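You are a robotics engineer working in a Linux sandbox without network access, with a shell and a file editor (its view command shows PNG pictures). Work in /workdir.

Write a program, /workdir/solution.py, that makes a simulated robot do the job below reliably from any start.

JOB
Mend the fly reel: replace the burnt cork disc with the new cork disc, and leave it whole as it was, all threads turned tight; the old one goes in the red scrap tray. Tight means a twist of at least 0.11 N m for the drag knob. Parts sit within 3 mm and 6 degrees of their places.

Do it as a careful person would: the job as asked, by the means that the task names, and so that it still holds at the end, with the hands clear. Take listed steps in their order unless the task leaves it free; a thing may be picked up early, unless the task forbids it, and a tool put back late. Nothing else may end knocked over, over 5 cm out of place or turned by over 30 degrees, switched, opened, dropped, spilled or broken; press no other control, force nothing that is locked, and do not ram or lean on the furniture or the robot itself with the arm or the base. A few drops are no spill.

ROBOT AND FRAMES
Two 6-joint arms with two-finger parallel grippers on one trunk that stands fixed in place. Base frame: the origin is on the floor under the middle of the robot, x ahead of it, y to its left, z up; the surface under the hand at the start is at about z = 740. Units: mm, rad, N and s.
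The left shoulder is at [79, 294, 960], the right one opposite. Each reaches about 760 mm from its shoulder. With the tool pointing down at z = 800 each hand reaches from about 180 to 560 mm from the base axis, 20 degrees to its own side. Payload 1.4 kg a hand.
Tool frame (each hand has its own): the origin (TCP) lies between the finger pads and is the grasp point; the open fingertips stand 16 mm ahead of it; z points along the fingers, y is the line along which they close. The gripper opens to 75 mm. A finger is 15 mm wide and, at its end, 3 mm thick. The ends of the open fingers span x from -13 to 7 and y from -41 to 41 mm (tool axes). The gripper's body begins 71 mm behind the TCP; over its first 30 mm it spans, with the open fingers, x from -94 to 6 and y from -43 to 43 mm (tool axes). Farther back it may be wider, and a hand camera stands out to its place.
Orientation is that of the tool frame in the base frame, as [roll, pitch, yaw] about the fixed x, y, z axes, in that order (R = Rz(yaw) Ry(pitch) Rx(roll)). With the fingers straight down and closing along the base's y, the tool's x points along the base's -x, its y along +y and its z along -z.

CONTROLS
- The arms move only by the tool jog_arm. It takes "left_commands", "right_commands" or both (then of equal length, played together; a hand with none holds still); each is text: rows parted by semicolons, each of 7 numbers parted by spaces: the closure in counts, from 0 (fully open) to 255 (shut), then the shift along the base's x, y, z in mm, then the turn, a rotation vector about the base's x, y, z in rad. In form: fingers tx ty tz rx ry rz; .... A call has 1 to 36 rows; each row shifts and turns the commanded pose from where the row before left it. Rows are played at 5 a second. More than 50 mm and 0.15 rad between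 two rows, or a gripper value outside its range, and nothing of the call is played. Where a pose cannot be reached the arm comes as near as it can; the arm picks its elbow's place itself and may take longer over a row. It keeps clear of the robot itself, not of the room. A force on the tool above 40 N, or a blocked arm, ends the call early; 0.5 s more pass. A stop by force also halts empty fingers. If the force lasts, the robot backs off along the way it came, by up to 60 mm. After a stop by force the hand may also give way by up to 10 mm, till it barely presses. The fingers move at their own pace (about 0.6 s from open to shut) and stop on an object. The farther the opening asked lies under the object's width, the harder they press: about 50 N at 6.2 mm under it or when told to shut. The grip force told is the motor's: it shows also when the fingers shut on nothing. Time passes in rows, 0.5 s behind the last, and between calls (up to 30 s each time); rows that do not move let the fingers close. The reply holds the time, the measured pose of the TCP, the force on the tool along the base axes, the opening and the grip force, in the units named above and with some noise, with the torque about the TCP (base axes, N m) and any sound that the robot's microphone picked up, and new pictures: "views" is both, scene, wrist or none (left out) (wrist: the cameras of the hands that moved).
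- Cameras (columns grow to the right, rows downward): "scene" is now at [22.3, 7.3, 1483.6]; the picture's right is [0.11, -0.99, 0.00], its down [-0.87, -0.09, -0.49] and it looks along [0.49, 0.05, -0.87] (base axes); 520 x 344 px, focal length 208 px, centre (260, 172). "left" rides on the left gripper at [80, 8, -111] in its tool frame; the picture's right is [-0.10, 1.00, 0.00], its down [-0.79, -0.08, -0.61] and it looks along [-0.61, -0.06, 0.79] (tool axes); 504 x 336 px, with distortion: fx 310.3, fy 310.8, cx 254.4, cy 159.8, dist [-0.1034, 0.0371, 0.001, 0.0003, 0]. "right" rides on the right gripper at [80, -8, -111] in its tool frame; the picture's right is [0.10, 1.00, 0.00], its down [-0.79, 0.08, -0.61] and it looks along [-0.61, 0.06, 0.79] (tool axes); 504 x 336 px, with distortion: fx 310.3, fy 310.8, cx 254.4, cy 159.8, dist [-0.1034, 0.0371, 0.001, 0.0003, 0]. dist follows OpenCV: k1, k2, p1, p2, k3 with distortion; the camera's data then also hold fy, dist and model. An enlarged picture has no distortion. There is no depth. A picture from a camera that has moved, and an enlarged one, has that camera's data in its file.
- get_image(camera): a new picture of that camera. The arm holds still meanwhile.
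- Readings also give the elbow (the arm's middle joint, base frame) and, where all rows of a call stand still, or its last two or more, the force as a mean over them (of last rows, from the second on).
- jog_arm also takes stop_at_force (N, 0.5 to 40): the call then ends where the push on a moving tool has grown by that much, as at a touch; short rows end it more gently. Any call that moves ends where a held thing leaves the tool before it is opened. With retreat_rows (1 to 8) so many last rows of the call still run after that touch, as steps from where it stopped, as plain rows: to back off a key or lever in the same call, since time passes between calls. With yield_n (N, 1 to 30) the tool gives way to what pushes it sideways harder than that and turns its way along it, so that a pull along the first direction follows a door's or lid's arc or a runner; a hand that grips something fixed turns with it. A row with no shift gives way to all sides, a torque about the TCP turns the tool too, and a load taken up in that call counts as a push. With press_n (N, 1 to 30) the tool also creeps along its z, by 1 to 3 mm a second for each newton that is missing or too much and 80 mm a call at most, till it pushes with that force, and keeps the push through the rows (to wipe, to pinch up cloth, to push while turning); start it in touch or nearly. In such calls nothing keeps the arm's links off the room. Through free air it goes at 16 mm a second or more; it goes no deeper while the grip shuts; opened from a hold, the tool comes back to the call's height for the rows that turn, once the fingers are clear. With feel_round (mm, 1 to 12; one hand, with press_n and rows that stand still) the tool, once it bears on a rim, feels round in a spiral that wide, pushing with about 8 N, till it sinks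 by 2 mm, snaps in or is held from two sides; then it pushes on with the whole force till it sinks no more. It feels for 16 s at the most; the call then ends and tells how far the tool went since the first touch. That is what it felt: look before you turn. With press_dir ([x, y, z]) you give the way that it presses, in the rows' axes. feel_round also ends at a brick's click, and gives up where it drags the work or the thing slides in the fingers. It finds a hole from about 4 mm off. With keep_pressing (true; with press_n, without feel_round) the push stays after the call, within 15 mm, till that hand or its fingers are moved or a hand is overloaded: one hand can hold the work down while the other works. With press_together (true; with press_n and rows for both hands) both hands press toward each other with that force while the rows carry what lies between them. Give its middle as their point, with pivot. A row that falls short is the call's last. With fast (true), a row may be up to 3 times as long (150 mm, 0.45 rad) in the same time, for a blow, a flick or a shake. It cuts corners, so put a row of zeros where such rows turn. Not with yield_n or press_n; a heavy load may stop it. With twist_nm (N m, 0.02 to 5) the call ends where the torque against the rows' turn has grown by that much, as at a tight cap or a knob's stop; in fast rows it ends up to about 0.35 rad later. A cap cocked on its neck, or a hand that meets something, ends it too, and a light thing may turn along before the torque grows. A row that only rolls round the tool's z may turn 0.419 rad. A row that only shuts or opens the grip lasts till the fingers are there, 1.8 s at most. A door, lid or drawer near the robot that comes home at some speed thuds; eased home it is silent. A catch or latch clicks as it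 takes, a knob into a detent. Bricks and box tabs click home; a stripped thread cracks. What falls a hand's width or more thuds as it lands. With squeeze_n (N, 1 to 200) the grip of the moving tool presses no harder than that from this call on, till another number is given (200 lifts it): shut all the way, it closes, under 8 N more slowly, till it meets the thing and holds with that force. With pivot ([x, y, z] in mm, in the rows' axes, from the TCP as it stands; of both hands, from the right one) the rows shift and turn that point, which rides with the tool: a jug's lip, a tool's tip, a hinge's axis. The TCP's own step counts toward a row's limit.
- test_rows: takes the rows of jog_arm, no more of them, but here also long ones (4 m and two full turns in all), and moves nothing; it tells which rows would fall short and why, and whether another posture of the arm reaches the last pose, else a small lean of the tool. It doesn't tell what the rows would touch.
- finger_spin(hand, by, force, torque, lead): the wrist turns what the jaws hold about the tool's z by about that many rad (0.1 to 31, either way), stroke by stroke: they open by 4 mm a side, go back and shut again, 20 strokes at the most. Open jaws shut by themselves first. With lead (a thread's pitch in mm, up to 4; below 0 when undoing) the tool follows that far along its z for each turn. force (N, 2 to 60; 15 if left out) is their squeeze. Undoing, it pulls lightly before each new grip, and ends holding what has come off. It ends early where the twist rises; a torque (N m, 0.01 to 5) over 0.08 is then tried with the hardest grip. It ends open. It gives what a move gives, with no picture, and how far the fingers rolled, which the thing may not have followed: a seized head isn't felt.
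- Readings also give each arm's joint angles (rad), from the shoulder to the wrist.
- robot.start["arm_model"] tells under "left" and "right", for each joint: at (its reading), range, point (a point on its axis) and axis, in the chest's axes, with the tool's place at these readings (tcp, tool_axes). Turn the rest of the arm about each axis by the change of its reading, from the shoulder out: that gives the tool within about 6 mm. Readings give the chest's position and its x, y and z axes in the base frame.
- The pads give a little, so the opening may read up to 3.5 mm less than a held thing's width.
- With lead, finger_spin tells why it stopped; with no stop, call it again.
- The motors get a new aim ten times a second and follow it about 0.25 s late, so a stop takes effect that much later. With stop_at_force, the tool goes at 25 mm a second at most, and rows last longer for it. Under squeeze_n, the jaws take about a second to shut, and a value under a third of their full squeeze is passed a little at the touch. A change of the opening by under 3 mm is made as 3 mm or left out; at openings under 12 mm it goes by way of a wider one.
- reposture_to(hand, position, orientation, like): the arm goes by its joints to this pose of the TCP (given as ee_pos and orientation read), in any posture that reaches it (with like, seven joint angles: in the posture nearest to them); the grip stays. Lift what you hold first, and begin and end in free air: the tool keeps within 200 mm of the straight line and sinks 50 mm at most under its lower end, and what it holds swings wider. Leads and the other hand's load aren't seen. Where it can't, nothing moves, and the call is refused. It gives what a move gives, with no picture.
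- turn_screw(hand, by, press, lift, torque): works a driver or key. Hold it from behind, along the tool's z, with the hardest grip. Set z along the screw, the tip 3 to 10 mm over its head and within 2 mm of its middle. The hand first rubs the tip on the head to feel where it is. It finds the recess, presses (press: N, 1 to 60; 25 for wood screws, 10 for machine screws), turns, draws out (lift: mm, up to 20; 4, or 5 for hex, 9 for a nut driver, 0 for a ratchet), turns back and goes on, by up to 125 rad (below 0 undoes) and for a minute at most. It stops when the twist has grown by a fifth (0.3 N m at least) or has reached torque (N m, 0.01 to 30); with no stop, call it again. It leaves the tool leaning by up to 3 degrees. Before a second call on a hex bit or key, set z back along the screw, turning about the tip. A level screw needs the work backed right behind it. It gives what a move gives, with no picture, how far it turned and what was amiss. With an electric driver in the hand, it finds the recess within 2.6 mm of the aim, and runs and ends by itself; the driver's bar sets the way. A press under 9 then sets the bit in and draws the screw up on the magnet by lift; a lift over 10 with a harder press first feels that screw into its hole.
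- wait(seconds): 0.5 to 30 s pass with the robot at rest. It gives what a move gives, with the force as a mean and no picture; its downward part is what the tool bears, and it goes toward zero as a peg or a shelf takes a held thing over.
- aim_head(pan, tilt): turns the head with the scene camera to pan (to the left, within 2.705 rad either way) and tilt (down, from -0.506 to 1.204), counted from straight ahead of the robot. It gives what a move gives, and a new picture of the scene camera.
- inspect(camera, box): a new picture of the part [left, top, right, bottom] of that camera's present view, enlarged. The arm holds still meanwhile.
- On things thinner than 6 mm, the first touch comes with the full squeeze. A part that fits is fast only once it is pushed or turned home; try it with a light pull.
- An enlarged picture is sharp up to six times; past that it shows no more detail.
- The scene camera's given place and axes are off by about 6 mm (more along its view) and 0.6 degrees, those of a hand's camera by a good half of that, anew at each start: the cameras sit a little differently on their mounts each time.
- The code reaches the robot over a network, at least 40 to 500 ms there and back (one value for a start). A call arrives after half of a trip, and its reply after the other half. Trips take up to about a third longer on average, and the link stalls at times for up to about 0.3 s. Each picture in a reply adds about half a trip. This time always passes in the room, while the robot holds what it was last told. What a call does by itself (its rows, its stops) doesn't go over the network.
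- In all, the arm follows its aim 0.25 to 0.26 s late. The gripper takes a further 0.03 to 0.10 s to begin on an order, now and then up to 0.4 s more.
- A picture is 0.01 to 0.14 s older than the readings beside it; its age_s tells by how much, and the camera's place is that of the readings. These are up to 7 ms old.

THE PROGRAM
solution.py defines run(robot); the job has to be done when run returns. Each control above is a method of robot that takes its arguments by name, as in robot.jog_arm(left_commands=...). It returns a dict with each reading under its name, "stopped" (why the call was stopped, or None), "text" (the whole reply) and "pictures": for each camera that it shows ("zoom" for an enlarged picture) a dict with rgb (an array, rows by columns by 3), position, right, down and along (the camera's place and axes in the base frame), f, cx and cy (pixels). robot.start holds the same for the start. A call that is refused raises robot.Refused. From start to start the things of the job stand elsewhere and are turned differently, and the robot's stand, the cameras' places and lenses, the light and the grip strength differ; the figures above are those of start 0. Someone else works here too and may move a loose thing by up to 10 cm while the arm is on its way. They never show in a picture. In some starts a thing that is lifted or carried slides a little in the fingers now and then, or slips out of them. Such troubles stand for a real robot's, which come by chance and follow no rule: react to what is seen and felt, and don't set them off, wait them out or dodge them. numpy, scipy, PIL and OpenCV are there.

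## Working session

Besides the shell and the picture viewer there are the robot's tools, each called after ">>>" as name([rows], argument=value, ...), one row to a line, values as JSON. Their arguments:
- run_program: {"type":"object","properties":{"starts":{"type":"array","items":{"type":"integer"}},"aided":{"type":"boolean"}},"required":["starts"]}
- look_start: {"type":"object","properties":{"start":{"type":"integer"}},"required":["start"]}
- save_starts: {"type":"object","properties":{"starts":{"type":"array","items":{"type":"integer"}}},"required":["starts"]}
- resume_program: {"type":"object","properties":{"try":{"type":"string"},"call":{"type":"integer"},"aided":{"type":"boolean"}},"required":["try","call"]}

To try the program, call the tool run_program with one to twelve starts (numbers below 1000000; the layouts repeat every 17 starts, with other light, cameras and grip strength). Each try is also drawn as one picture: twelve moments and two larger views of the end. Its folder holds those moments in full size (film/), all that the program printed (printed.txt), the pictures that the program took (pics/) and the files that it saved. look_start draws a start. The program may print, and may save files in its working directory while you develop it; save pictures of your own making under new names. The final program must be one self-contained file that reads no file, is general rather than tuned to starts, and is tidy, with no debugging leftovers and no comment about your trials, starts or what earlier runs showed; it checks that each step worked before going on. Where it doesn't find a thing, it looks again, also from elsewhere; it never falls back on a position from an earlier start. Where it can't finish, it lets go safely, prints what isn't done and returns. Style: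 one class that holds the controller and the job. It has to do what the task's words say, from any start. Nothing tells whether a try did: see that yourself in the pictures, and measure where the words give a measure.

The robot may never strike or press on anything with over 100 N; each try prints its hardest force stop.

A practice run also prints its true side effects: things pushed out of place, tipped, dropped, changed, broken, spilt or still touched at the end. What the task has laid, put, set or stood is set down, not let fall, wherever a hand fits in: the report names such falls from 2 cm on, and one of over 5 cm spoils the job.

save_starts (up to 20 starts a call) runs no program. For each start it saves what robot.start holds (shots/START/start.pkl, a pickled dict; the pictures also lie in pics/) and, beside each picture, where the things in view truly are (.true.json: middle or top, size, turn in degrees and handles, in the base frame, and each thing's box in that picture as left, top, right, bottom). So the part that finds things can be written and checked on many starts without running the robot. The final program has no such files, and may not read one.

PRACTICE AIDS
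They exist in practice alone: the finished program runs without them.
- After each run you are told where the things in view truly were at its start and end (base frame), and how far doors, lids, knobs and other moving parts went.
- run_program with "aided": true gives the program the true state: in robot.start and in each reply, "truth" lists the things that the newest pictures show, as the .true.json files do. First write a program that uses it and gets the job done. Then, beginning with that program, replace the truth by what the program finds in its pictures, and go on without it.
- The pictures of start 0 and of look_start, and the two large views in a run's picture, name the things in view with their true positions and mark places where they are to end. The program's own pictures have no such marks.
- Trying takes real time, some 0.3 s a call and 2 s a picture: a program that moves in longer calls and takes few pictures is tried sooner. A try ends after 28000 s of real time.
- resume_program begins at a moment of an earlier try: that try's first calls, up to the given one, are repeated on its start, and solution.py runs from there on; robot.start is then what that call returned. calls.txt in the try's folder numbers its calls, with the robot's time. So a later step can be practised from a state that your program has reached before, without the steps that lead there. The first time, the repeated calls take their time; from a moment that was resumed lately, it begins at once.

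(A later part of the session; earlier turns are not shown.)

```bash
cd /workdir; grep -v "see reel\|cal \[" $(ls -d runs/*_start4 | tail -1)/out.txt | sed -E 's/turned t .* F (\[[^]]*\]) T (\[[^]]*\]).*/\1 \2/' | awk '/REL/{print prev, $0; prev=""; next} /PUSH|TEXT|STOP|Error/{print; next} {prev=$0}'
```

```text
16 PUSH 15
4 mount 1.0 [-0.54  1.57 -0.99] 30    REL knob-frame 0 frame -122.0 spool -122.0 [0.09 0.97]
31 [0.0, 0.0, 13.2] [-0.02, 0.22, -0.04] 33    REL knob-frame 14 frame -122.0 spool -121.0 [0.8  0.94]
34 [-1.3, 0.7, 12.9] [0.13, 0.13, -0.05] 36    REL knob-frame 28 frame -121.0 spool -121.0 [0.18 0.92]
37 [-1.3, 0.1, 12.7] [0.26, 0.29, -0.02] 39    REL knob-frame 42 frame -121.0 spool -121.0 [-0.05  0.89]
40 [0.5, -1.6, 12.4] [0.15, 0.04, -0.06] 42    REL knob-frame 57 frame -121.0 spool -121.0 [0.27 0.89]
43 [-2.8, 3.4, 12.1] [-0.16, -0.04, -0.11] 45    REL knob-frame 71 frame -121.0 spool -120.0 [0.27 0.9 ]
46 [1.4, -3.2, 11.7] [0.23, 0.28, -0.04] 48    REL knob-frame 86 frame -121.0 spool -120.0 [0.32 0.89]
49 [-0.4, 1.6, 13.4] [-0.04, 0.28, -0.11] 51    REL knob-frame 100 frame -121.0 spool -120.0 [0.31 0.93]
52 [-2.3, 0.7, 11.8] [0.05, -0.02, -0.05] 54    REL knob-frame 114 frame -120.0 spool -120.0 [0.36 0.95]
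55 PUSH 8
 75    REL knob-frame 115 frame -121.0 spool -120.0 [0.48 0.94]
76 [3.6, -4.2, 6.4] [0.27, -0.02, 0.07] 78    REL knob-frame 100 frame -121.0 spool -121.0 [0.29 0.86]
79 [-2.3, 1.8, 6.3] [0.28, 0.04, 0.04] 81    REL knob-frame 86 frame -121.0 spool -121.0 [0.02 0.87]
82 [0.2, -0.2, 5.1] [0.36, -0.06, 0.03] 84    REL knob-frame 73 frame -122.0 spool -122.0 [-0.18  0.89]
85 [-1.5, -0.1, 6.8] [0.16, -0.21, 0.05] 87    REL knob-frame 58 frame -122.0 spool -122.0 [-0.2   0.87]
88 [-2.5, 0.7, 5.5] [0.12, 0.11, 0.08] 90    REL knob-frame 44 frame -122.0 spool -122.0 [-0.33  0.85]
91 [0.6, -0.5, 6.2] [-0.09, -0.27, 0.03] 93    REL knob-frame 30 frame -123.0 spool -122.0 [-0.51  0.84]
94 [-0.7, 2.6, 7.5] [0.12, -0.16, 0.06] 96    REL knob-frame 17 frame -124.0 spool -124.0 [-0.48  0.98]
97 [1.6, -1.4, 7.7] [-0.13, -0.06, 0.1] 99    REL knob-frame 5 frame -126.0 spool -126.0 [0.23 0.97]
100 [1.9, 1.0, 9.7] [-0.27, -0.15, 0.0] 102    REL knob-frame -6 frame -129.0 spool -129.0 [0.24 0.95]
103 [-2.1, 5.4, 6.2] [0.07, -0.31, 0.15] 105    REL knob-frame -13 frame -137.0 spool -138.0 [-0.06  0.88]
106 PUSH 14
 122    REL knob-frame -12 frame -137.0 spool -137.0 [0.35 0.83]
123 [-1.2, -0.9, 10.6] [0.15, 0.02, 0.16] 125    REL knob-frame -19 frame -144.0 spool -144.0 [0.22 0.84]
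126 [1.3, -0.3, 10.6] [0.16, 0.25, 0.14] 128    REL knob-frame -24 frame -153.0 spool -154.0 [-0.2   0.89]
129 [-0.3, 0.7, 12.5] [0.01, 0.08, 0.15] 131    REL knob-frame -24 frame -166.0 spool -166.0 [-0.28  0.85]
132 [4.7, -3.7, 11.5] [0.34, 0.27, 0.3] 134    REL knob-frame -26 frame -179.0 spool -179.0 [-0.23  0.94]
135 PUSH 20
 152    REL knob-frame -25 frame -179.0 spool -179.0 [0.36 0.68]
153 [-0.3, -0.9, 15.1] [0.13, -0.07, 0.22] 155    REL knob-frame -27 frame 170.0 spool 170.0 [0.51 0.66]
156 [0.9, 0.3, 15.4] [0.23, 0.1, 0.24] 158    REL knob-frame -30 frame 159.0 spool 159.0 [0.38 0.69]
159 [0.3, 0.9, 14.6] [0.04, -0.02, 0.25] 161    REL knob-frame -31 frame 145.0 spool 144.0 [0.42 0.79]
162 [1.1, 0.6, 16.4] [0.28, -0.19, 0.31] 164    REL knob-frame -32 frame 131.0 spool 131.0 [0.31 0.81]
165 PUSH 28
 190    REL knob-frame -32 frame 131.0 spool 131.0 [0.74 0.9 ]
191 [0.4, -1.2, 22.8] [0.28, 0.23, 0.31] 193    REL knob-frame -35 frame 123.0 spool 123.0 [0.67 0.87]
194 [0.1, -0.6, 23.1] [0.38, 0.08, 0.39] 196    REL knob-frame -37 frame 111.0 spool 110.0 [0.78 0.87]
197 [-0.9, 0.0, 22.5] [0.26, 0.06, 0.46] 199    REL knob-frame -38 frame 99.0 spool 98.0 [0.76 0.9 ]
200 [-1.8, 2.2, 22.9] [0.23, -0.35, 0.42] 202    REL knob-frame -39 frame 86.0 spool 85.0 [0.64 0.82]
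203 [-2.9, 3.7, 21.2] [0.13, -0.66, 0.45] 205    REL knob-frame -39 frame 72.0 spool 72.0 [0.48 0.91]
206 PUSH 28
 232    REL knob-frame -39 frame 72.0 spool 71.0 [0.88 0.94]
233 [-0.9, -1.4, 25.3] [0.17, 0.09, -0.31] 235    REL knob-frame -36 frame 74.0 spool 74.0 [0.84 0.97]
236 [0.8, -0.6, 24.5] [0.12, 0.4, -0.25] 238    REL knob-frame -24 frame 76.0 spool 75.0 [0.77 0.93]
239 [0.0, 0.0, 24.9] [0.16, 0.18, -0.08] 241    REL knob-frame -10 frame 76.0 spool 76.0 [0.82 0.89]
242 [1.9, -2.6, 24.8] [0.25, 0.48, -0.11] 244    REL knob-frame 5 frame 76.0 spool 76.0 [0.92 0.89]
245 [1.6, -2.5, 25.4] [0.28, 0.48, -0.1] 247    REL knob-frame 18 frame 77.0 spool 76.0 [0.84 0.84]
248 [3.2, -1.4, 24.2] [0.02, 0.05, -0.08] 250    REL knob-frame 32 frame 77.0 spool 76.0 [0.59 0.89]
```

```bash
cd /workdir && wc -l dev/job.py && sed -n 1,420p dev/job.py
```

```text
796 dev/job.py
"""Mends the fly reel: takes it apart, swaps the cork disc and puts it together again.

Lengths are in mm. A pose is a 4 x 4 matrix in the base frame; that of a thing lies at the middle of its underside.
A shape lists the edges that a thing shows, as rings (x, y, radius, z), lines and flanks (radius, low, high), and the
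upright cylinders (x, y, radius, low, high) that hide edges.
"""
import cv2
import numpy as np
from numpy.linalg import inv, norm
from scipy.spatial.transform import Rotation


def turn(vector):
    return cv2.Rodrigues(np.asarray(vector, float))[0]


def turn_of(matrix):
    return Rotation.from_matrix(matrix).as_rotvec()


def pose(rotation=np.eye(3), place=(0, 0, 0)):
    result = np.eye(4)
    result[:3, :3], result[:3, 3] = rotation, place
    return result


def upright(place, yaw=0.0):
    return pose(turn([0, 0, yaw]), place)


def shifted(frame, by):
    return pose(frame[:3, :3], frame[:3, 3] + by)


def carry(frame, points):
    return points @ frame[:3, :3].T + frame[:3, 3]


def squared(columns):
    u, _, v = np.linalg.svd(columns)
    return u @ v


def yaw_of(frame):
    return np.arctan2(frame[1, 0] - frame[0, 1], frame[0, 0] + frame[1, 1])


def wrap(angle):
    return (angle + np.pi) % (2 * np.pi) - np.pi


def arc(radius, z, degrees):
    return [(radius * np.cos(angle), radius * np.sin(angle), z) for angle in np.radians(degrees)]


TABLE = 740.0
UP = np.array([0.0, 0.0, 1.0])
STIFFNESS = np.array([80.0, 80, 80, 10, 10, 10])
FINGER = np.array([[-6.4, 0, 14.7], [4.7, 0, 15.9], [6.2, 2.6, 16.0], [6.4, 7.5, -11.8], [6.7, 15.85, -32.4]])
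FINGER_BACK = np.array([[7.0, 36, -65], [-60, 0, -62], [-15, 0, 0]])
SPINDLE = 58.0
SURE = 0.55
CELL = 2.5
GRID = np.stack(np.meshgrid(np.arange(120, 680, CELL), np.arange(-595, 595, CELL), TABLE, indexing='ij'), -1)[:, :, 0]

FRAME = dict(
    rings=[(0, 0, 52, 3), (0, 0, 2, SPINDLE)], flanks=[(3.9, 13, 46), (3, 49, 56)],
    lines=[arc(radius, 34, degrees) for radius in (48, 52) for degrees in (range(50, 131, 10), range(260, 281, 10))]
    + [arc(48, 3, [degrees]) + arc(48, 34, [degrees]) for degrees in (50, 130, 260, 280)],
    solids=[(0, 0, 4, 0, 47), (0, 0, 3, 0, 57)])
CORK = dict(rings=[(0, 0, 20.9, 7.6), (0, 0, 21, 0.4), (0, 0, 5.95, 8)], solids=[(0, 0, 21, 0.3, 7.7)])
PLATE = dict(rings=[(0, 0, 19.7, 2.8), (0, 0, 10.1, 11.4), (0, 0, 5, 11.4)],
             solids=[(0, 0, 19.5, 0, 2.8), (0, 0, 10, 0, 11.4)])
SPOOL = dict(
    rings=[(0, 0, 46, 27), (0, 0, 17, 38.3), (-35.6, 0, 4.6, 30.2), (35.1, 0, 5, 44.3)]
    + [(x, y, 5.5, z) for x, y, z in arc(35, 27, range(18, 360, 36))],
    solids=[(0, 0, 46, 24, 27), (0, 0, 46, 0, 2.6), (0, 0, 42, 0, 27), (0, 0, 17, 27, 38.3), (35.1, 0, 5, 27, 44.3),
            (-35.6, 0, 4.6, 27, 30.2)])
KNOB = dict(rings=[(0, 0, 9.14, 18), (0, 0, 12.9, 18)], solids=[(0, 0, 13, 6, 18), (0, 0, 10, 0, 6)])
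TRAY = dict(lines=[line for a, b in ((55, 45), (52.4, 42.3)) for side in (-1, 1)
                   for line in ([(10 - a, side * b, 22), (a - 10, side * b, 22)], [(side * a, 10 - b, 22), (side * a, b - 10, 22)])])

# seat: height of the underside on the reel; grip: height of the TCP over the underside; width: at the grip.
PARTS = {
    'burnt cork': dict(shape=CORK, radius=21, seat=12.0, grip=17.5, width=42, squeeze=14),
    'new cork': dict(shape=CORK, radius=21, seat=12.0, grip=17.5, width=42, squeeze=14),
    'plate': dict(shape=PLATE, radius=20, seat=20.0, grip=21.0, width=20, squeeze=25),
    'spool': dict(shape=SPOOL, radius=46, seat=8.4, grip=45.5, width=34, squeeze=40),
    'knob': dict(shape=KNOB, radius=14, seat=47.7, grip=21.0, width=27.5, squeeze=25),
}


class ReelMender:
    def __init__(self, robot):
        self.robot = robot
        self.now = robot.start
        self.hands = ('left', 'right')
        chest = pose(squared(np.array(self.now['chest axes']).T), self.now['chest position'])
        self.arm, self.given_mount = {}, {}
        for hand in self.hands:
            model = robot.start['arm_model'][hand]
            real = [i for i, axis in enumerate(model['axis']) if any(axis)]
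            axes = np.array(model['axis'])[real] @ chest[:3, :3].T
            self.arm[hand] = dict(
                real=real, at=np.array(model['at'])[real], range=np.array(model['range'])[real],
                points=carry(chest, np.array(model['point'])[real]), axes=axes / norm(axes, axis=1)[:, None],
                tool=chest @ pose(squared(np.array(model['tool_axes']).T), model['tcp']))
            self.given_mount[hand] = inv(self.read_pose(hand)) @ self.given_camera(self.now['pictures'][hand])
        self.mount = dict(self.given_mount)
        self.offsets = {hand: np.zeros(6) for hand in self.hands}
        self.shift = {hand: np.zeros(3) for hand in self.hands}
        self.closure = {hand: 0 for hand in self.hands}
        self.head = self.given_camera(self.now['pictures']['scene'])
        self.hand = None
        self.held, self.hold = None, None
        self.stack = ['burnt cork', 'plate', 'spool', 'knob']
        self.places = {}
        self.rise = 0.0
        self.room = None

    def call(self, name, **arguments):
        reply = getattr(self.robot, name)(**arguments)
        if 'left_ee_pos' in reply:
            self.now = reply
        return reply

    # ---- kinematics

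    def chain(self, angles):
        """The tool's pose and the joints' axes and points at these joint angles."""
        arm = self.arm[self.hand]
        frame, axes, points = np.eye(4), [], []
        for axis, point, angle in zip(arm['axes'], arm['points'], angles - arm['at']):
            axes.append(frame[:3, :3] @ axis)
            points.append(carry(frame, point))
            rotation = turn(axis * angle)
            frame = frame @ pose(rotation, point - rotation @ point)
        return frame @ arm['tool'], np.array(axes), np.array(points)

    def solve(self, tool, angles):
        for _ in range(40):
            frame, axes, points = self.chain(angles)
            miss = np.r_[tool[:3, 3] - frame[:3, 3], 200 * turn_of(tool[:3, :3] @ frame[:3, :3].T)]
            if norm(miss) < 0.01:
                return angles
            jacobian = np.c_[np.cross(axes, frame[:3, 3] - points), 200 * axes]
            step = np.linalg.solve(jacobian @ jacobian.T + 4 * np.eye(6), jacobian @ miss)
            angles = angles + step * min(1, 0.4 / abs(step).max())
        return None

    def read_pose(self, hand):
        return pose(Rotation.from_euler('xyz', self.now[hand + '_orientation']).as_matrix(), self.now[hand + '_ee_pos'])

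    def read_angles(self, tool=None):
        rough = np.array(self.now[self.hand + '_joint angles'])[self.arm[self.hand]['real']]
        fine = self.solve(self.read_pose(self.hand) if tool is None else tool, rough)
        return rough if fine is None else fine

    def true_chain(self, angles):
        """As chain, for motor angles, with the arm's calibrated errors."""
        tool, axes, points = self.chain(angles + self.offsets[self.hand])
        return shifted(tool, self.shift[self.hand]), axes, points + self.shift[self.hand]

    def true_solve(self, tool, angles):
        found = self.solve(shifted(tool, -self.shift[self.hand]), angles + self.offsets[self.hand])
        return None if found is None else found - self.offsets[self.hand]

    def tool(self):
        return self.true_chain(self.read_angles())[0]

    def gap(self):
        return self.now[self.hand + '_finger_gap']

    def shoulder(self, hand):
        return self.arm[hand]['points'][0][:2]

    def bearing(self, place):
        x, y = place[:2] - self.shoulder(self.hand)
        return np.arctan2(y, x)

    def posture(self, tool, margin=0.06):
        """Motor angles for a true pose, or None out of reach."""
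        arm = self.arm[self.hand]
        out = self.bearing(tool[:3, 3])
        swing = wrap(out - self.bearing(arm['tool'][:3, 3])) * arm['axes'][0][2]
        roll = wrap(self.heading(tool) - out) * np.sign(arm['axes'][5][2])
        angles = self.true_solve(tool, np.array([arm['at'][0] + swing, 0.6, 1.4, 1.0, 1.57, roll]))
        if angles is None:
            return None
        low, high = arm['range'].T
        low = np.maximum(low, [-9, -9, 0.42, -9, -9, -9])
        return angles if np.all(angles > low + margin) and np.all(angles < high - margin) else None

    @staticmethod
    def downward(place, heading, lean=0.0):
        """A tool pose with the fingers down, the camera looking along the heading and the fingers leaning that way."""
        return pose(turn(UP * heading) @ turn([0, -lean, 0]) @ np.diag([-1.0, 1, -1]), place)

    @staticmethod
    def heading(tool):
        return np.arctan2(-tool[0, 1], tool[1, 1])

    # ---- moving

    def play(self, rows, **options):
        for first in range(0, len(rows), 36):
            text = ';'.join(f'{self.closure[self.hand]} ' + ' '.join(f'{v:.5f}' for v in row) for row in rows[first:first + 36])
            reply = self.call('jog_arm', **{self.hand + '_commands': text}, **options)
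            if reply['stopped']:
                break
        return reply

    @staticmethod
    def steps(poses):
        rows = []
        for before, after in zip(poses[:-1], poses[1:]):
            row = np.r_[after[:3, 3] - before[:3, 3], turn_of(after[:3, :3] @ before[:3, :3].T)]
            parts = int(np.ceil(max(norm(row[:3]) / 45, norm(row[3:]) / 0.145, 1e-6)))
            rows += [row / parts] * parts
        return rows

    def move(self, tool, step=30.0):
        """Takes the tool straight to a true pose."""
        first, last = self.read_angles(), self.posture(tool, 0.0)
        if last is None:
            raise RuntimeError(f'the {self.hand} hand does not reach {tool[:3, 3].round()}')
        here = self.tool()
        way = tool[:3, 3] - here[:3, 3]
        count = int(np.ceil(max(1, norm(way) / step, norm(turn_of(tool[:3, :3] @ here[:3, :3].T)) / 0.11, abs(last - first)[5] / 0.13)))
        poses = [self.chain(first)[0]]
        for share in np.arange(1, count + 1) / count:
            angles = first + (last - first) * share
            straight = self.true_solve(pose(self.true_chain(angles)[0][:3, :3], here[:3, 3] + way * share), angles)
            poses.append(self.chain(angles if straight is None else straight)[0])
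        return self.play(self.steps(poses))

    def settle(self, tool, within=0.6, tries=5, step=10.0):
        """Moves to a pose in free air and trims away what friction leaves over."""
        for _ in range(tries):
            here = self.tool()
            miss = tool[:3, 3] - here[:3, 3]
            if norm(miss * [1, 1, 0.6]) < within and norm(turn_of(tool[:3, :3] @ here[:3, :3].T)) < 0.012 * within:
                break
            self.move(tool, step)

    def travel(self, tool):
        """Goes to a pose by way of a height that is clear of all things."""
        here = self.tool()
        if norm((tool - here)[:2, 3]) > 12:
            level = TABLE + 78 + (PARTS[self.held]['grip'] if self.held else 16)
            if here[2, 3] < level - 6:
                self.move(shifted(here, UP * (level - here[2, 3])), 15)
            if tool[2, 3] < level - 6:
                self.move(shifted(tool, UP * (level - tool[2, 3])))
        self.move(tool, 30 if tool[2, 3] > TABLE + 88 else 15)

    def loaded(self, angles, push):
        """The pose to command so that the tool, blocked at these motor angles, pushes down with this force."""
        tool, axes, points = self.chain(angles)
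        torques = np.cross(axes, tool[:3, 3] - points)[:, 2] * push / 1000
        return self.chain(angles - torques / STIFFNESS)[0]

    def twist(self, angle, push, rise=0.0, pace=0.13, **options):
        """Turns the tool about the vertical while it pushes down, then takes the push off."""
        angles, tool = self.read_angles(), self.tool()
        poses = [self.loaded(angles, push * share) for share in (0, 0.5, 1, 1)]
        count = int(np.ceil(abs(angle) / pace))
        for share in np.arange(1, count + 1) / count:
            angles = self.true_solve(pose(turn(UP * angle * share) @ tool[:3, :3], tool[:3, 3] + UP * rise * share), angles)
            poses.append(self.loaded(angles, push))
        self.play(self.steps(poses), **options)
        self.show('turned')  #DEV
        self.play(self.steps([self.loaded(angles, push * share) for share in (1, 0.5, 0)]))

    def fingers(self, gap, **options):
        self.closure[self.hand] = int(np.clip(round(255 * (1 - gap / 75.2)), 0, 255))
        self.play([np.zeros(6)] * 2, **options)

    def park(self):
        here = self.tool()
        if here[2, 3] < TABLE + 110:
            self.move(shifted(here, UP * (TABLE + 120 - here[2, 3])), 15)
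        x, y = self.shoulder(self.hand)
        self.move(self.downward([x + 190, y + 200 * np.sign(y), TABLE + 260], 0.8 * np.sign(y)), 40)

    def use(self, hand):
        """Changes to a hand; the other one gets out of its way."""
        if self.hand not in (None, hand):
            self.park()
        self.hand = hand

    # ---- pictures

    @staticmethod
    def given_camera(picture):
        return pose(squared(np.c_[picture['right'], picture['down'], picture['along']]), picture['position'])

    @staticmethod
    def project(view, points):
        local = carry(inv(view['camera']), np.atleast_2d(points))
        return view['centre'] + view['f'] * local[..., :2] / local[..., 2:]

    def view(self, picture, on_hand):
        """A picture with its slopes, its calibrated camera and the mask of what the fingers leave free."""
        smooth = cv2.GaussianBlur(np.sqrt(picture['rgb'].astype(np.float32) * 255), (0, 0), 0.8)
        view = dict(rgb=picture['rgb'], f=picture['f'], centre=np.array([picture['cx'], picture['cy']]),
                    camera=self.given_camera(picture), free=np.ones(smooth.shape[:2], np.uint8),
                    slopes=(cv2.Sobel(smooth, -1, 1, 0) / 8, cv2.Sobel(smooth, -1, 0, 1) / 8))
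        if on_hand:
            view['angles'] = self.read_angles(view['camera'] @ inv(self.given_mount[self.hand]))
            view['tool'] = self.true_chain(view['angles'])[0]
            view['camera'] = view['tool'] @ self.mount[self.hand]
            for side in (-1, 1):
                corners = (np.r_[FINGER, FINGER_BACK] + [0, self.gap() / 2, 0]) * [1, side, 1]
                view = self.masked(view, carry(view['tool'], corners))
        return view

    def masked(self, view, corners):
        mask = np.zeros_like(view['free'])
        cv2.fillPoly(mask, [self.project(view, corners).round().astype(np.int32)], 1)
        return dict(view, free=view['free'] & (1 - cv2.dilate(mask, np.ones((7, 7), np.uint8))))

    def past_held(self, view):
        """The view without what the held part covers."""
        for x, y, radius, low, high in PARTS[self.held]['shape']['solids'] if self.held else ():
            points = np.array(arc(radius + 1, low, range(0, 360, 15)) + arc(radius + 1, high, range(0, 360, 15))) + [x, y, 0]
            points = carry(view['tool'] @ self.hold, points)
            hull = cv2.convexHull(self.project(view, points).astype(np.float32), returnPoints=False)
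            view = self.masked(view, points[hull.ravel()])
        return view

    def enlarge(self, place, radius, scene=False):
        """An enlarged picture that shows a ball of this radius round a place."""
        camera = 'scene' if scene else self.hand
        whole = self.robot.start['pictures'][camera]
        local = carry(inv(self.head if scene else self.tool() @ self.mount[camera]), place)
        size = np.array(whole['rgb'].shape[1::-1], float)
        half = size / 2 * np.clip(2 * whole['f'] * radius / local[2] / size[1], 1 / 6, 1)
        slope = local[:2] / local[2]
        slope = slope * (1 + whole.get('dist', [0])[0] * min(slope @ slope, 1))
        middle = np.clip([whole['cx'], whole['cy']] + whole['f'] * slope, half, size - half)
        box = [int(v) for v in np.r_[middle - half, middle + half].round()]
        return self.view(self.call('inspect', camera=camera, box=box)['pictures']['zoom'], not scene)

    # ---- fitting shapes

    @staticmethod
    def hidden(points, eye, solids):
        result, sight = np.zeros(len(points), bool), eye - points
        for x, y, radius, low, high in solids:
            offset = points[:, :2] - [x, y]
            a, b = (sight[:, :2] ** 2).sum(1) + 1e-9, (offset * sight[:, :2]).sum(1)
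            square = b * b - a * ((offset ** 2).sum(1) - (radius - 0.25) ** 2)
            root = np.sqrt(np.maximum(square, 0))
            levels = (np.array([[low + 0.25], [high - 0.25]]) - points[:, 2]) / sight[:, 2]
            enter = np.maximum(np.maximum((-b - root) / a, levels.min(0)), 0)
            result |= (square > 0) & (np.minimum((root - b) / a, levels.max(0)) > enter)
        return result

    def outline(self, view, shape, frame):
        """Points on the visible edges of a shape, with their pixels and the edges' normals in the picture."""
        eye = carry(inv(frame), view['camera'][:3, 3])
        density = view['f'] / norm(eye) / 5
        points, tangents = [], []
        for x, y, radius, z in shape.get('rings', ()):
            count = int(np.clip(2 * np.pi * radius * density, 10, 200))
            angle = np.arange(count) * 2 * np.pi / count
            points.append([x, y, z] + radius * np.c_[np.cos(angle), np.sin(angle), 0 * angle])
            tangents.append(np.c_[-np.sin(angle), np.cos(angle), 0 * angle])
        lines = [np.array(line, float) for line in shape.get('lines', ())]
        for radius, low, high in shape.get('flanks', ()):
            for side in (-1, 1):
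                angle = np.arctan2(eye[1], eye[0]) + side * np.arccos(min(1, radius / norm(eye[:2])))
                lines.append(np.array([[radius * np.cos(angle), radius * np.sin(angle), z] for z in (low, high)]))
        for line in lines:
            for a, b in zip(line[:-1], line[1:]):
                count = int(max(2, norm(b - a) * density))
                points.append(a + np.outer((np.arange(count) + 0.5) / count, b - a))
                tangents.append(np.tile((b - a) / norm(b - a), (count, 1)))
        points, tangents = np.vstack(points), np.vstack(tangents)
        seen = ~self.hidden(points, eye, shape.get('solids', ()))
        world = carry(frame, points[seen])
        pixels = self.project(view, world)
        along = self.project(view, carry(frame, points[seen] + 0.1 * tangents[seen])) - pixels
        return world, pixels, along[:, ::-1] * [-1, 1] / norm(along, axis=1)[:, None]

    def search(self, view, shape, frame, radius, levels=(0,)):
        """The level shift of a shape, within a radius, at which most of its edges meet edges of the picture."""
        if 'layers' not in view:
            gx, gy = view['slopes']
            layers = []
            for angle in np.arange(12) * np.pi / 12:
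                c, s = np.float32(np.cos(angle)), np.float32(np.sin(angle))
                layer = np.clip((norm(gx * c + gy * s, axis=2) - 2 * norm(gy * c - gx * s, axis=2)) / 6, 0, 1)
                layers.append(np.pad(cv2.GaussianBlur(cv2.dilate(layer, np.ones((3, 3))), (0, 0), 1.5) * view['free'], 1))
            view['layers'] = np.array(layers)
        layers = view['layers']
        step = 2.5 * norm(frame[:3, 3] - view['camera'][:3, 3]) / view['f']
        tiles = int(np.ceil(radius / 35))
        half = radius / tiles
        axis = np.linspace(-half, half, 2 * int(half / step) + 3)
        shifts = np.stack(np.meshgrid(axis, axis, levels), -1).reshape(-1, 3)
        best, result = -1, frame
        for i, j in np.ndindex(tiles, tiles):
            middle = shifted(frame, np.array([2 * i + 1 - tiles, 2 * j + 1 - tiles, 0]) * half)
            world, _, normals = self.outline(view, shape, middle)
            every = len(world) // 120 + 1
            bins = np.round(np.arctan2(normals[::every, 1], normals[::every, 0]) * 12 / np.pi).astype(int) % 12
            pixels = self.project(view, world[::every] + shifts[:, None])
            pixels = np.clip(pixels + 1, 0, np.array(layers.shape[:0:-1]) - 1).astype(int)
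            votes = layers[bins, pixels[..., 1], pixels[..., 0]].mean(1)
            if votes.max() > best:
                best, result = votes.max(), shifted(middle, shifts[votes.argmax()])
        return result, best

    def refine(self, view, shape, frame, spread, reaches=(6, 5, 4, 3, 2, 2)):
        """Fits a shape's pose to the edges near it; gives it with the share of the outline that is met."""
        height, width = view['free'].shape
        moved, prior = np.zeros(6), np.diag(1 / np.array(spread) ** 2)
        for reach in reaches:
```

```bash
cd /workdir && sed -n 420,1100p dev/job.py
```

```text
        for reach in reaches:
            world, pixels, normals = self.outline(view, shape, frame)
            total = len(world)
            keep = np.all((pixels > 3) & (pixels < [width - 4, height - 4]), axis=1)
            keep[keep] = view['free'][pixels[keep, 1].astype(int), pixels[keep, 0].astype(int)] > 0
            world, pixels, normals = world[keep], pixels[keep], normals[keep]
            if len(world) < 0.2 * total:
                return frame, 0.0
            steps = np.arange(-reach, reach + 0.01, 0.25)
            spots = (pixels[:, None] + steps[:, None] * normals[:, None] - 0.5).astype(np.float32)
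            gx, gy = (cv2.remap(slope, spots[..., 0], spots[..., 1], cv2.INTER_CUBIC, borderMode=cv2.BORDER_REPLICATE)
                      for slope in view['slopes'])
            nx, ny = normals.T[:, :, None, None]
            across, along = norm(gx * nx + gy * ny, axis=2), norm(gx * ny - gy * nx, axis=2)
            peak = (across >= np.roll(across, 1, 1)) & (across > np.roll(across, -1, 1)) & (across > np.maximum(2 * along, 2.5))
            peak[:, [0, -1]] = False
            merit = peak * np.minimum(across, 15) * np.exp(-0.5 * (steps / (0.6 * reach)) ** 2)
            miss, found = steps[merit.argmax(1)], merit.max(1) > 0
            local = carry(inv(view['camera']), world)
            pull = np.c_[normals, -(normals * local[:, :2]).sum(1) / local[:, 2]] * view['f'] / local[:, 2:]
            pull = pull @ view['camera'][:3, :3].T
            jacobian, step = np.c_[pull, np.cross(world - frame[:3, 3], pull)], np.zeros(6)
            for _ in range(6):
                weight = found / (1 + ((miss - jacobian @ step) * 4 / reach) ** 2)
                step = np.linalg.solve(jacobian.T @ (jacobian * weight[:, None]) + prior, jacobian.T @ (weight * miss) - prior @ moved)
            moved += step
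            frame = pose(turn(step[3:]) @ frame[:3, :3], frame[:3, 3] + step[:3])
        return frame, float(np.mean(found & (abs(miss - jacobian @ step) < 1.2)))

    def handle_side(self, view, frame, seat):
        """Of the ten turns at which the spool's holes look alike, the one that has the black handle in its place."""
        patch = np.array([(35.1 + x, y, seat + 44.3) for x in (-2.5, 0, 2.5) for y in (-2.5, 0, 2.5)])
        turns, shades = [frame @ upright((0, 0, 0), angle) for angle in np.arange(10) * np.pi / 5], []
        for turned in turns:
            u, v = np.clip(self.project(view, carry(turned, patch)), 0, np.array(view['free'].shape[::-1]) - 1).astype(int).T
            red, green, _ = np.median(view['rgb'][v, u], axis=0)
            shades.append(green + 2 * abs(green - red) if view['free'][v, u].mean() > 0.7 else np.inf)
        return turns[np.argmin(shades)] if np.isfinite(shades[0]) else frame

    def shape(self, name):
        """The shape of a thing; that of the reel holds what is on its spindle."""
        if name != 'reel':
            return TRAY if name == 'tray' else PARTS[name]['shape']
        whole = dict(rings=FRAME['rings'][:1], solids=[]) if 'spool' in self.stack else dict(FRAME)
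        for part in self.stack:
            shape, seat = PARTS[part]['shape'], PARTS[part]['seat']
            whole['solids'] = whole['solids'] + [(x, y, r, low + seat, high + seat) for x, y, r, low, high in shape['solids']]
            if part == 'spool' or 'spool' not in self.stack:
                whole['rings'] = whole['rings'] + [(x, y, r, z + seat) for x, y, r, z in shape['rings']]
        return whole

    def shows_spool(self, name):
        return name == 'spool' or name == 'reel' and 'spool' in self.stack

    def turns(self, name):
        """The turns that have to be tried for a thing that may stand any way round."""
        if self.shows_spool(name):
            return np.radians([0, 9, -9, 18])
        return np.radians({'reel': range(0, 360, 9), 'tray': range(0, 180, 10)}.get(name, [0]))

    def fit(self, view, name, frame, doubt, levels=(-2, 0, 2), tilt=0.002, turned=False):
        """Searches for a thing round a pose and refines the best places; gives its pose and the fit's quality."""
        shape = self.shape(name)
        if turned:
            trials = [self.search(view, shape, frame @ upright((0, 0, 0), angle), doubt) for angle in self.turns(name)]
            frame, doubt = max(trials, key=lambda trial: trial[1])[0], min(doubt, 12)
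        spread = (5, 5, 3, tilt, tilt, 0.1)
        fits = [self.refine(view, shape, self.search(view, shape, frame, doubt, [level])[0], spread) for level in levels]
        found, quality = max(fits, key=lambda fit: fit[1])
        if self.shows_spool(name):
            found = self.handle_side(view, found, PARTS['spool']['seat'] * (name == 'reel'))
            found, quality = self.refine(view, shape, found, spread, (3, 2, 2))
        return found, quality

    def look(self, name, doubt=5.0, **options):
        """Looks for a thing near its last known place with the hand's camera; gives the view with its pose, or None."""
        guess = self.places[name]
        radius = PARTS[name]['radius'] + 4 if name in PARTS else 56 if name == 'reel' else 70
        view = self.past_held(self.enlarge(guess[:3, 3] + UP * (28 if name in ('reel', 'spool') else 8), radius + doubt))
        found, quality = self.fit(view, name, guess, doubt, **options)
        if quality < SURE + 0.1 and len(self.turns(name)) > 1:
            found, quality = max((found, quality), self.fit(view, name, guess, doubt, turned=True, **options), key=lambda fit: fit[1])
        self.seen(name, view, found, quality)  #DEV
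        if quality < SURE:
            return None
        self.places[name] = upright(found[:3, 3], yaw_of(found))
        return dict(view, found=found)

    def watch(self, name):
        """As look, for a thing that has to be there."""
        view = self.look(name)
        if view is None:
            raise RuntimeError(f'the {name} is no longer where it was')
        return view

    # ---- the table as the head sees it

    def survey(self):
        """Takes a picture of the table and maps how much free room there is round each place."""
        if self.held is None:
            self.park()
        self.head = self.given_camera(self.call('aim_head', pan=0, tilt=1.1)['pictures']['scene'])
        view = self.enlarge(np.array([400, 0, TABLE]), 380, scene=True)
        pixels = (self.project(view, GRID) - 0.5).astype(np.float32)
        plan = cv2.remap(cv2.GaussianBlur(view['rgb'], (0, 0), 0.8), pixels[..., 0], pixels[..., 1], cv2.INTER_LINEAR)
        tones = np.log(plan + 15.0) @ np.array([[0.45, 0.45, 0.45], [1.6, -1.6, 0], [0, -1.6, 1.6]]).T
        steps = norm(cv2.morphologyEx(tones, cv2.MORPH_GRADIENT, np.ones((3, 3))), axis=2)
        even = ((steps < 0.22) & (plan.max(2) > 0)).astype(np.uint8)
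        _, labels, sizes, _ = cv2.connectedComponentsWithStats(cv2.erode(even, np.ones((7, 7))), connectivity=4)
        table = cv2.dilate((labels == 1 + sizes[1:, cv2.CC_STAT_AREA].argmax()).astype(np.uint8), np.ones((7, 7)))
        _, labels, sizes, _ = cv2.connectedComponentsWithStats(1 - cv2.morphologyEx(table, cv2.MORPH_CLOSE, np.ones((2, 2))))
        table = (labels == 0) | (sizes[labels, cv2.CC_STAT_AREA] < 25)
        self.room = CELL * cv2.distanceTransform(np.pad(table.astype(np.uint8), 1), cv2.DIST_L2, 5)[1:-1, 1:-1]
        return view

    def spot(self, name, view, level=0.0):
        """Finds a thing anywhere on the table: the likeliest places of the head's picture are enlarged and fitted."""
        shape, trials = self.shape(name), []
        if name == 'reel' and not self.shows_spool(name):
            shape, turns = dict(rings=shape['rings'], solids=shape['solids']), [0]
        else:
            turns = self.turns(name)
        for i in range(14, GRID.shape[0], 28):
            for j in range(14, GRID.shape[1], 28):
                if self.room[i, j] < 45:
                    trials += [self.search(view, shape, upright(GRID[i, j] + UP * level, angle), 14 * CELL) for angle in turns]
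        tried, fits = [], []
        for frame, votes in sorted(trials, key=lambda trial: -trial[1]):
            if all(norm(frame[:3, 3] - place) > 40 for place in tried):
                tried.append(frame[:3, 3])
                close = self.enlarge(frame[:3, 3] + UP * 15, 90, scene=True)
                fits.append(self.fit(close, name, frame, 12, (0,), turned=True))
                self.seen(f'scene {name} {votes:.2f}', close, *fits[-1])  #DEV
            if len(tried) == 4:
                break
        found, quality = max(fits, key=lambda fit: fit[1])
        if quality < SURE:
            return False
        self.places[name] = upright(np.r_[found[:2, 3], TABLE + level], yaw_of(found))
        return True

    def free_place(self, name, hands):
        """A free place for a part, near the reel and within reach of these hands."""
        room = self.room
        for other, frame in self.places.items():
            if other != name and other not in self.stack:
                radius = PARTS[other]['radius'] if other in PARTS else 60
                room = np.minimum(room, norm(GRID[..., :2] - frame[:2, 3], axis=2) - radius)
        need = max(45, PARTS[name]['radius'] + 12)
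        cost = norm(GRID - self.places['reel'][:3, 3], axis=2) + 1.5 * np.clip(need + 20 - room, 0, None) + 20 * np.clip(need - room, 0, None)
        for hand in hands:
            away = norm(GRID[..., :2] - self.shoulder(hand), axis=2)
            cost += 1.5 * np.clip(away - 455, 0, None) + 20 * np.clip(away - 505, 0, None) + 20 * np.clip(230 - away, 0, None)
        return GRID.reshape(-1, 3)[cost.argmin()]

    # ---- calibration

    def find_mount(self):
        """Takes the camera's place on the hand from its picture of the fingers."""
        view = self.enlarge(self.tool()[:3, 3], 52)
        view['free'][:] = 1
        shape = dict(lines=[(FINGER + [0, self.gap() / 2, 0]) * [1, side, 1] for side in (-1, 1)])
        guess = self.search(view, shape, view['tool'], 14, range(-10, 11, 2))[0]
        seen, quality = self.refine(view, shape, guess, (4, 4, 4, 0.003, 0.003, 0.003))
        self.mount[self.hand] = inv(seen) @ view['camera']
        self.p('mount', quality, (self.mount[self.hand] - self.given_mount[self.hand])[:3, 3])  #DEV

    def learn(self, sightings):
        """Fits the joints' offsets and the arm's shift so that all sightings show one reel, level on the table."""
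        hand = self.hand
        for _ in range(3):
            rows, misses = [], []
            first = self.true_chain(sightings[0][0])[0] @ sightings[0][1]
            weight = 1 / np.array([0.7, 0.7, 0.6, 0.003, 0.003, 0.004])
            for angles, seen in sightings:
                tool, axes, points = self.true_chain(angles)
                reel = tool @ seen
                block = np.c_[np.c_[np.cross(axes, reel[:3, 3] - points), axes].T, np.eye(6, 3), -np.eye(6)[:, [0, 1, 5]]]
                rows.append(block * weight[:, None])
                misses.append(weight * np.r_[first[:2, 3] - reel[:2, 3], TABLE - reel[2, 3], np.cross(reel[:3, 2], UP)[:2],
                                             wrap(yaw_of(first) - yaw_of(reel))])
            tool, axes, points = self.true_chain(sightings[0][0])
            rows.append(np.c_[np.cross(axes, tool[:3, 3] - points).T, np.eye(3, 6)] / 7)
            misses.append((self.chain(sightings[0][0])[0] - tool)[:3, 3] / 7)
            spread = np.array([0.008, 0.007, 0.01, 0.045, 0.04, 0.045, 20, 20, 5, 100, 100, 100])
            rows.append(np.diag(1 / spread))
            misses.append(np.r_[[0, -0.003, 0.014, 0, 0, 0] - self.offsets[hand], -self.shift[hand], 0, 0, 0] / spread)
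            step = np.linalg.lstsq(np.vstack(rows), np.concatenate(misses), rcond=None)[0]
            self.offsets[hand], self.shift[hand] = self.offsets[hand] + step[:6], self.shift[hand] + step[6:9]
        return self.true_chain(sightings[-1][0])[0] @ sightings[-1][1]

    def over(self, place, height, roll=0.0, lean=0.0):
        """A tool pose over a place, or as near to it as the arm reaches."""
        out = self.bearing(place)
        for back in range(0, 400, 10):
            spot = np.r_[place[:2] - back * np.array([np.cos(out), np.sin(out)]), TABLE + height]
            tool = self.downward(spot, out + roll / (1 + back / 100), lean)
            if self.posture(tool) is not None:
                return tool
        raise RuntimeError(f'the {self.hand} hand does not get near {place.round()}')

    def calibrate(self):
        self.travel(self.over(self.places['reel'][:3, 3], 130))
        self.find_mount()
        sightings = []
        for height, roll, lean in ((130, 0, 0), (100, 1.2, 0), (100, -1.2, 0), (100, 0, 0.3), (95, 0, 0)):
            self.travel(self.over(self.places['reel'][:3, 3], height, roll, lean))
            view = self.look('reel', 15 if sightings else 35, levels=(-8, -4, 0, 4, 8), tilt=0.05)
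            found = view['found']
            sightings.append((view['angles'], inv(view['tool']) @ found))
            found = self.learn(sightings)
            self.places['reel'] = upright(found[:3, 3], yaw_of(found))
            self.p('   cal', found[:3, 3], np.degrees(self.offsets[self.hand]), self.shift[self.hand])  #DEV

    # ---- handling parts

    def stance(self, place, wish=None, lean=0.0):
        """The heading nearest to the wished one with which the arm works at a place, or None."""
        out = self.bearing(place)
        roll = 0.0 if wish is None else np.clip(wrap(wish - out), -1.7, 1.7)
        for other in sorted([roll, *np.linspace(-1.5, 1.5, 7)], key=lambda other: abs(other - roll)):
            tools = [self.downward(np.r_[place[:2], TABLE + height], out + other, lean) for height in (15, 125)]
            if all(self.posture(tool) is not None for tool in tools):
                return out + other
        return None

    def find(self, name, wish=None):
        place = self.places[name][:3, 3]
        if norm(self.tool()[:2, 3] - place[:2]) > 12:
            roll = 0.0 if wish is None else np.clip(wrap(wish - self.bearing(place)), -1.7, 1.7)
            self.travel(self.over(place, 78 + (PARTS[self.held]['grip'] if self.held else 16), roll))
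        self.look(name, 25)

    def lying(self, name):
        """The last known pose of a part, on the reel or off it."""
        if name not in self.stack:
            return self.places[name]
        return shifted(self.places['reel'], UP * (PARTS[name]['seat'] + (self.rise if name == 'knob' else 0)))

    def close_in(self, name, grip, heading):
        """Brings the open fingers round a part, with a look before each step."""
        where = 'reel' if name in self.stack else name
        for clear in (20, 0):
            for _ in range(4):
                aim = self.downward(self.lying(name)[:3, 3] + UP * (grip + clear), heading)
                self.travel(aim)
                self.settle(aim)
                view = self.watch(where)
                if norm((self.lying(name) - view['tool'])[:2, 3]) < 1.3:
                    break

    def check_hold(self):
        """Measures how the held part sits in the fingers."""
        part = PARTS[self.held]
        view = self.enlarge(carry(self.tool() @ self.hold, UP * part['grip'] / 2), part['radius'] + 10)
        found, quality = self.fit(view, self.held, view['tool'] @ self.hold, 5, tilt=0.004)
        self.seen('held ' + self.held, view, found, quality)  #DEV
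        self.hold = inv(view['tool']) @ found

    def pick(self, name):
        part = PARTS[name]
        self.p('PICK', name)  #DEV
        self.fingers(part['width'] + 13)
        self.find('reel' if name in self.stack else name)
        frame = self.lying(name)
        wish = self.bearing(frame[:3, 3])
        if name == 'spool':
            wish -= np.sign(wrap(2 * (wish - yaw_of(frame)))) * max(0, abs(wrap(2 * (wish - yaw_of(frame)))) / 2 - 0.6)
        self.close_in(name, part['grip'], self.stance(frame[:3, 3], wish))
        self.fingers(0, squeeze_n=part['squeeze'])
        self.show('gripped')  #DEV
        tool = self.tool()
        self.held, self.hold = name, inv(tool) @ self.lying(name)
        self.hold[1, 3] = 0
        clear = TABLE + (SPINDLE + 10 if name in self.stack else 35) + part['grip']
        for level in np.linspace(tool[2, 3], clear, 4)[1:]:
            self.move(shifted(tool, UP * (level - tool[2, 3])), 4)
            self.show('lift')  #DEV
        if name in self.stack:
            self.stack.remove(name)
        self.check_hold()
        self.tr(name.split()[0], 'frame')  #DEV

    def holding(self, place, heading):
        """The tool pose that has the held part level at a place."""
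        tool = inv(self.hold)
        return upright(place, heading - self.heading(tool)) @ tool

    def let_go(self):
        """Presses the held part home, opens the fingers and draws them up."""
        angles, part = self.read_angles(), PARTS[self.held]
        self.play(self.steps([self.loaded(angles, push) for push in (0, 0.7, 1.4, 2, 2.5, 2.5)]))
        self.show('pressed')  #DEV
        frame = self.tool() @ self.hold
        self.play(self.steps([self.loaded(angles, push) for push in (2.5, 1.5, 1)]))
        self.fingers(part['width'] + 8)
        self.show('open')  #DEV
        self.places[self.held] = upright(frame[:3, 3], yaw_of(frame))
        self.held = None
        self.move(shifted(self.tool(), UP * 25), 8)

    def lay(self, place):
        name = self.held
        self.p('LAY', name, place)  #DEV
        heading = self.stance(place, self.heading(self.tool()))
        self.travel(self.holding(place + UP * 28, heading))
        self.check_hold()
        self.settle(self.holding(place + UP * 3, heading), 1.2, 3, 6)
        self.let_go()
        self.look(name)
        self.tr(name.split()[0])  #DEV

    def line_up(self, height, heading):
        """Brings the held part over the spindle, by pictures that show both."""
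        for _ in range(5):
            aim = self.holding(np.r_[self.places['reel'][:2, 3], self.places['reel'][2, 3] + height], heading)
            self.travel(aim)
            self.settle(aim, 0.5)
            self.check_hold()
            self.look('reel')
            miss = (self.tool() @ self.hold - self.places['reel'])[:2, 3]
            self.p('   miss', miss)  #DEV
            if norm(miss) < 0.6:
                break

    def put_on(self, name):
        part = PARTS[name]
        self.p('PUT ON', name)  #DEV
        self.find('reel')
        reel = self.places['reel']
        wish = self.heading(reel @ inv(self.hold)) if name in ('plate', 'spool') else None
        heading = self.stance(reel[:3, 3], self.bearing(reel[:3, 3]) + 1.7 if name == 'knob' else wish)
        self.line_up(SPINDLE + 5, heading)
        seat = part['seat'] + (self.rise if name == 'knob' else 0)
        for height in np.linspace(SPINDLE + 5, seat + 2, int((SPINDLE + 3 - seat) / 6) + 2)[1:]:
            self.move(self.holding(self.places['reel'][:3, 3] + UP * height, heading), 2.5)
            self.show(f'down {height:.0f} {(self.tool() @ self.hold - self.places["reel"])[:3, 3]}')  #DEV
        self.let_go()
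        self.stack.append(name)
        self.look('reel')
        self.tr(name.split()[0], 'frame')  #DEV

    # ---- the knob

    def knob_rise(self, view, reel):
        """How far the knob stands over its seat."""
        fits = [self.refine(view, KNOB, shifted(reel, reel[:3, 2] * (PARTS['knob']['seat'] + rise)), (0.03, 0.03, 3, 1e-4, 1e-4, 1e-4))
                for rise in (0, 3, 6, 9)]
        found, quality = max(fits, key=lambda fit: fit[1])
        return (inv(reel) @ found)[2, 3] - PARTS['knob']['seat'], quality

    def stroke(self, angle, push=10, **options):
        """Turns the knob by one stroke of the wrist; the push holds the reel still on the table."""
        self.fingers(38)
        for _ in range(3):
            place = self.lying('knob')[:3, 3]
            self.settle(self.downward(place + UP * 20.5, self.bearing(place) - angle / 2))
            view, reel, _ = self.look('reel')
            if norm((reel - view['tool'])[:2, 3]) < 1.3:
                break
        self.p('   rise', round(self.rise, 2), np.round(self.knob_rise(view, reel), 2)); self.tr('knob', 'frame', 'spool')  #DEV
        self.fingers(0, squeeze_n=200)
        rise = np.clip(self.rise + angle / (2 * np.pi), 0, 6)
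        self.twist(angle, push, rise - self.rise, **options)
        self.rise = rise
        self.fingers(38)

    def unscrew(self):
        self.fingers(38)
        self.find('reel')
        self.close_in('knob', 20.5, self.bearing(self.places['reel'][:3, 3]) - 1.7)
        for _ in range(12):
            self.stroke(3.4)


def run(robot):
    ReelMender(robot).mend()
```

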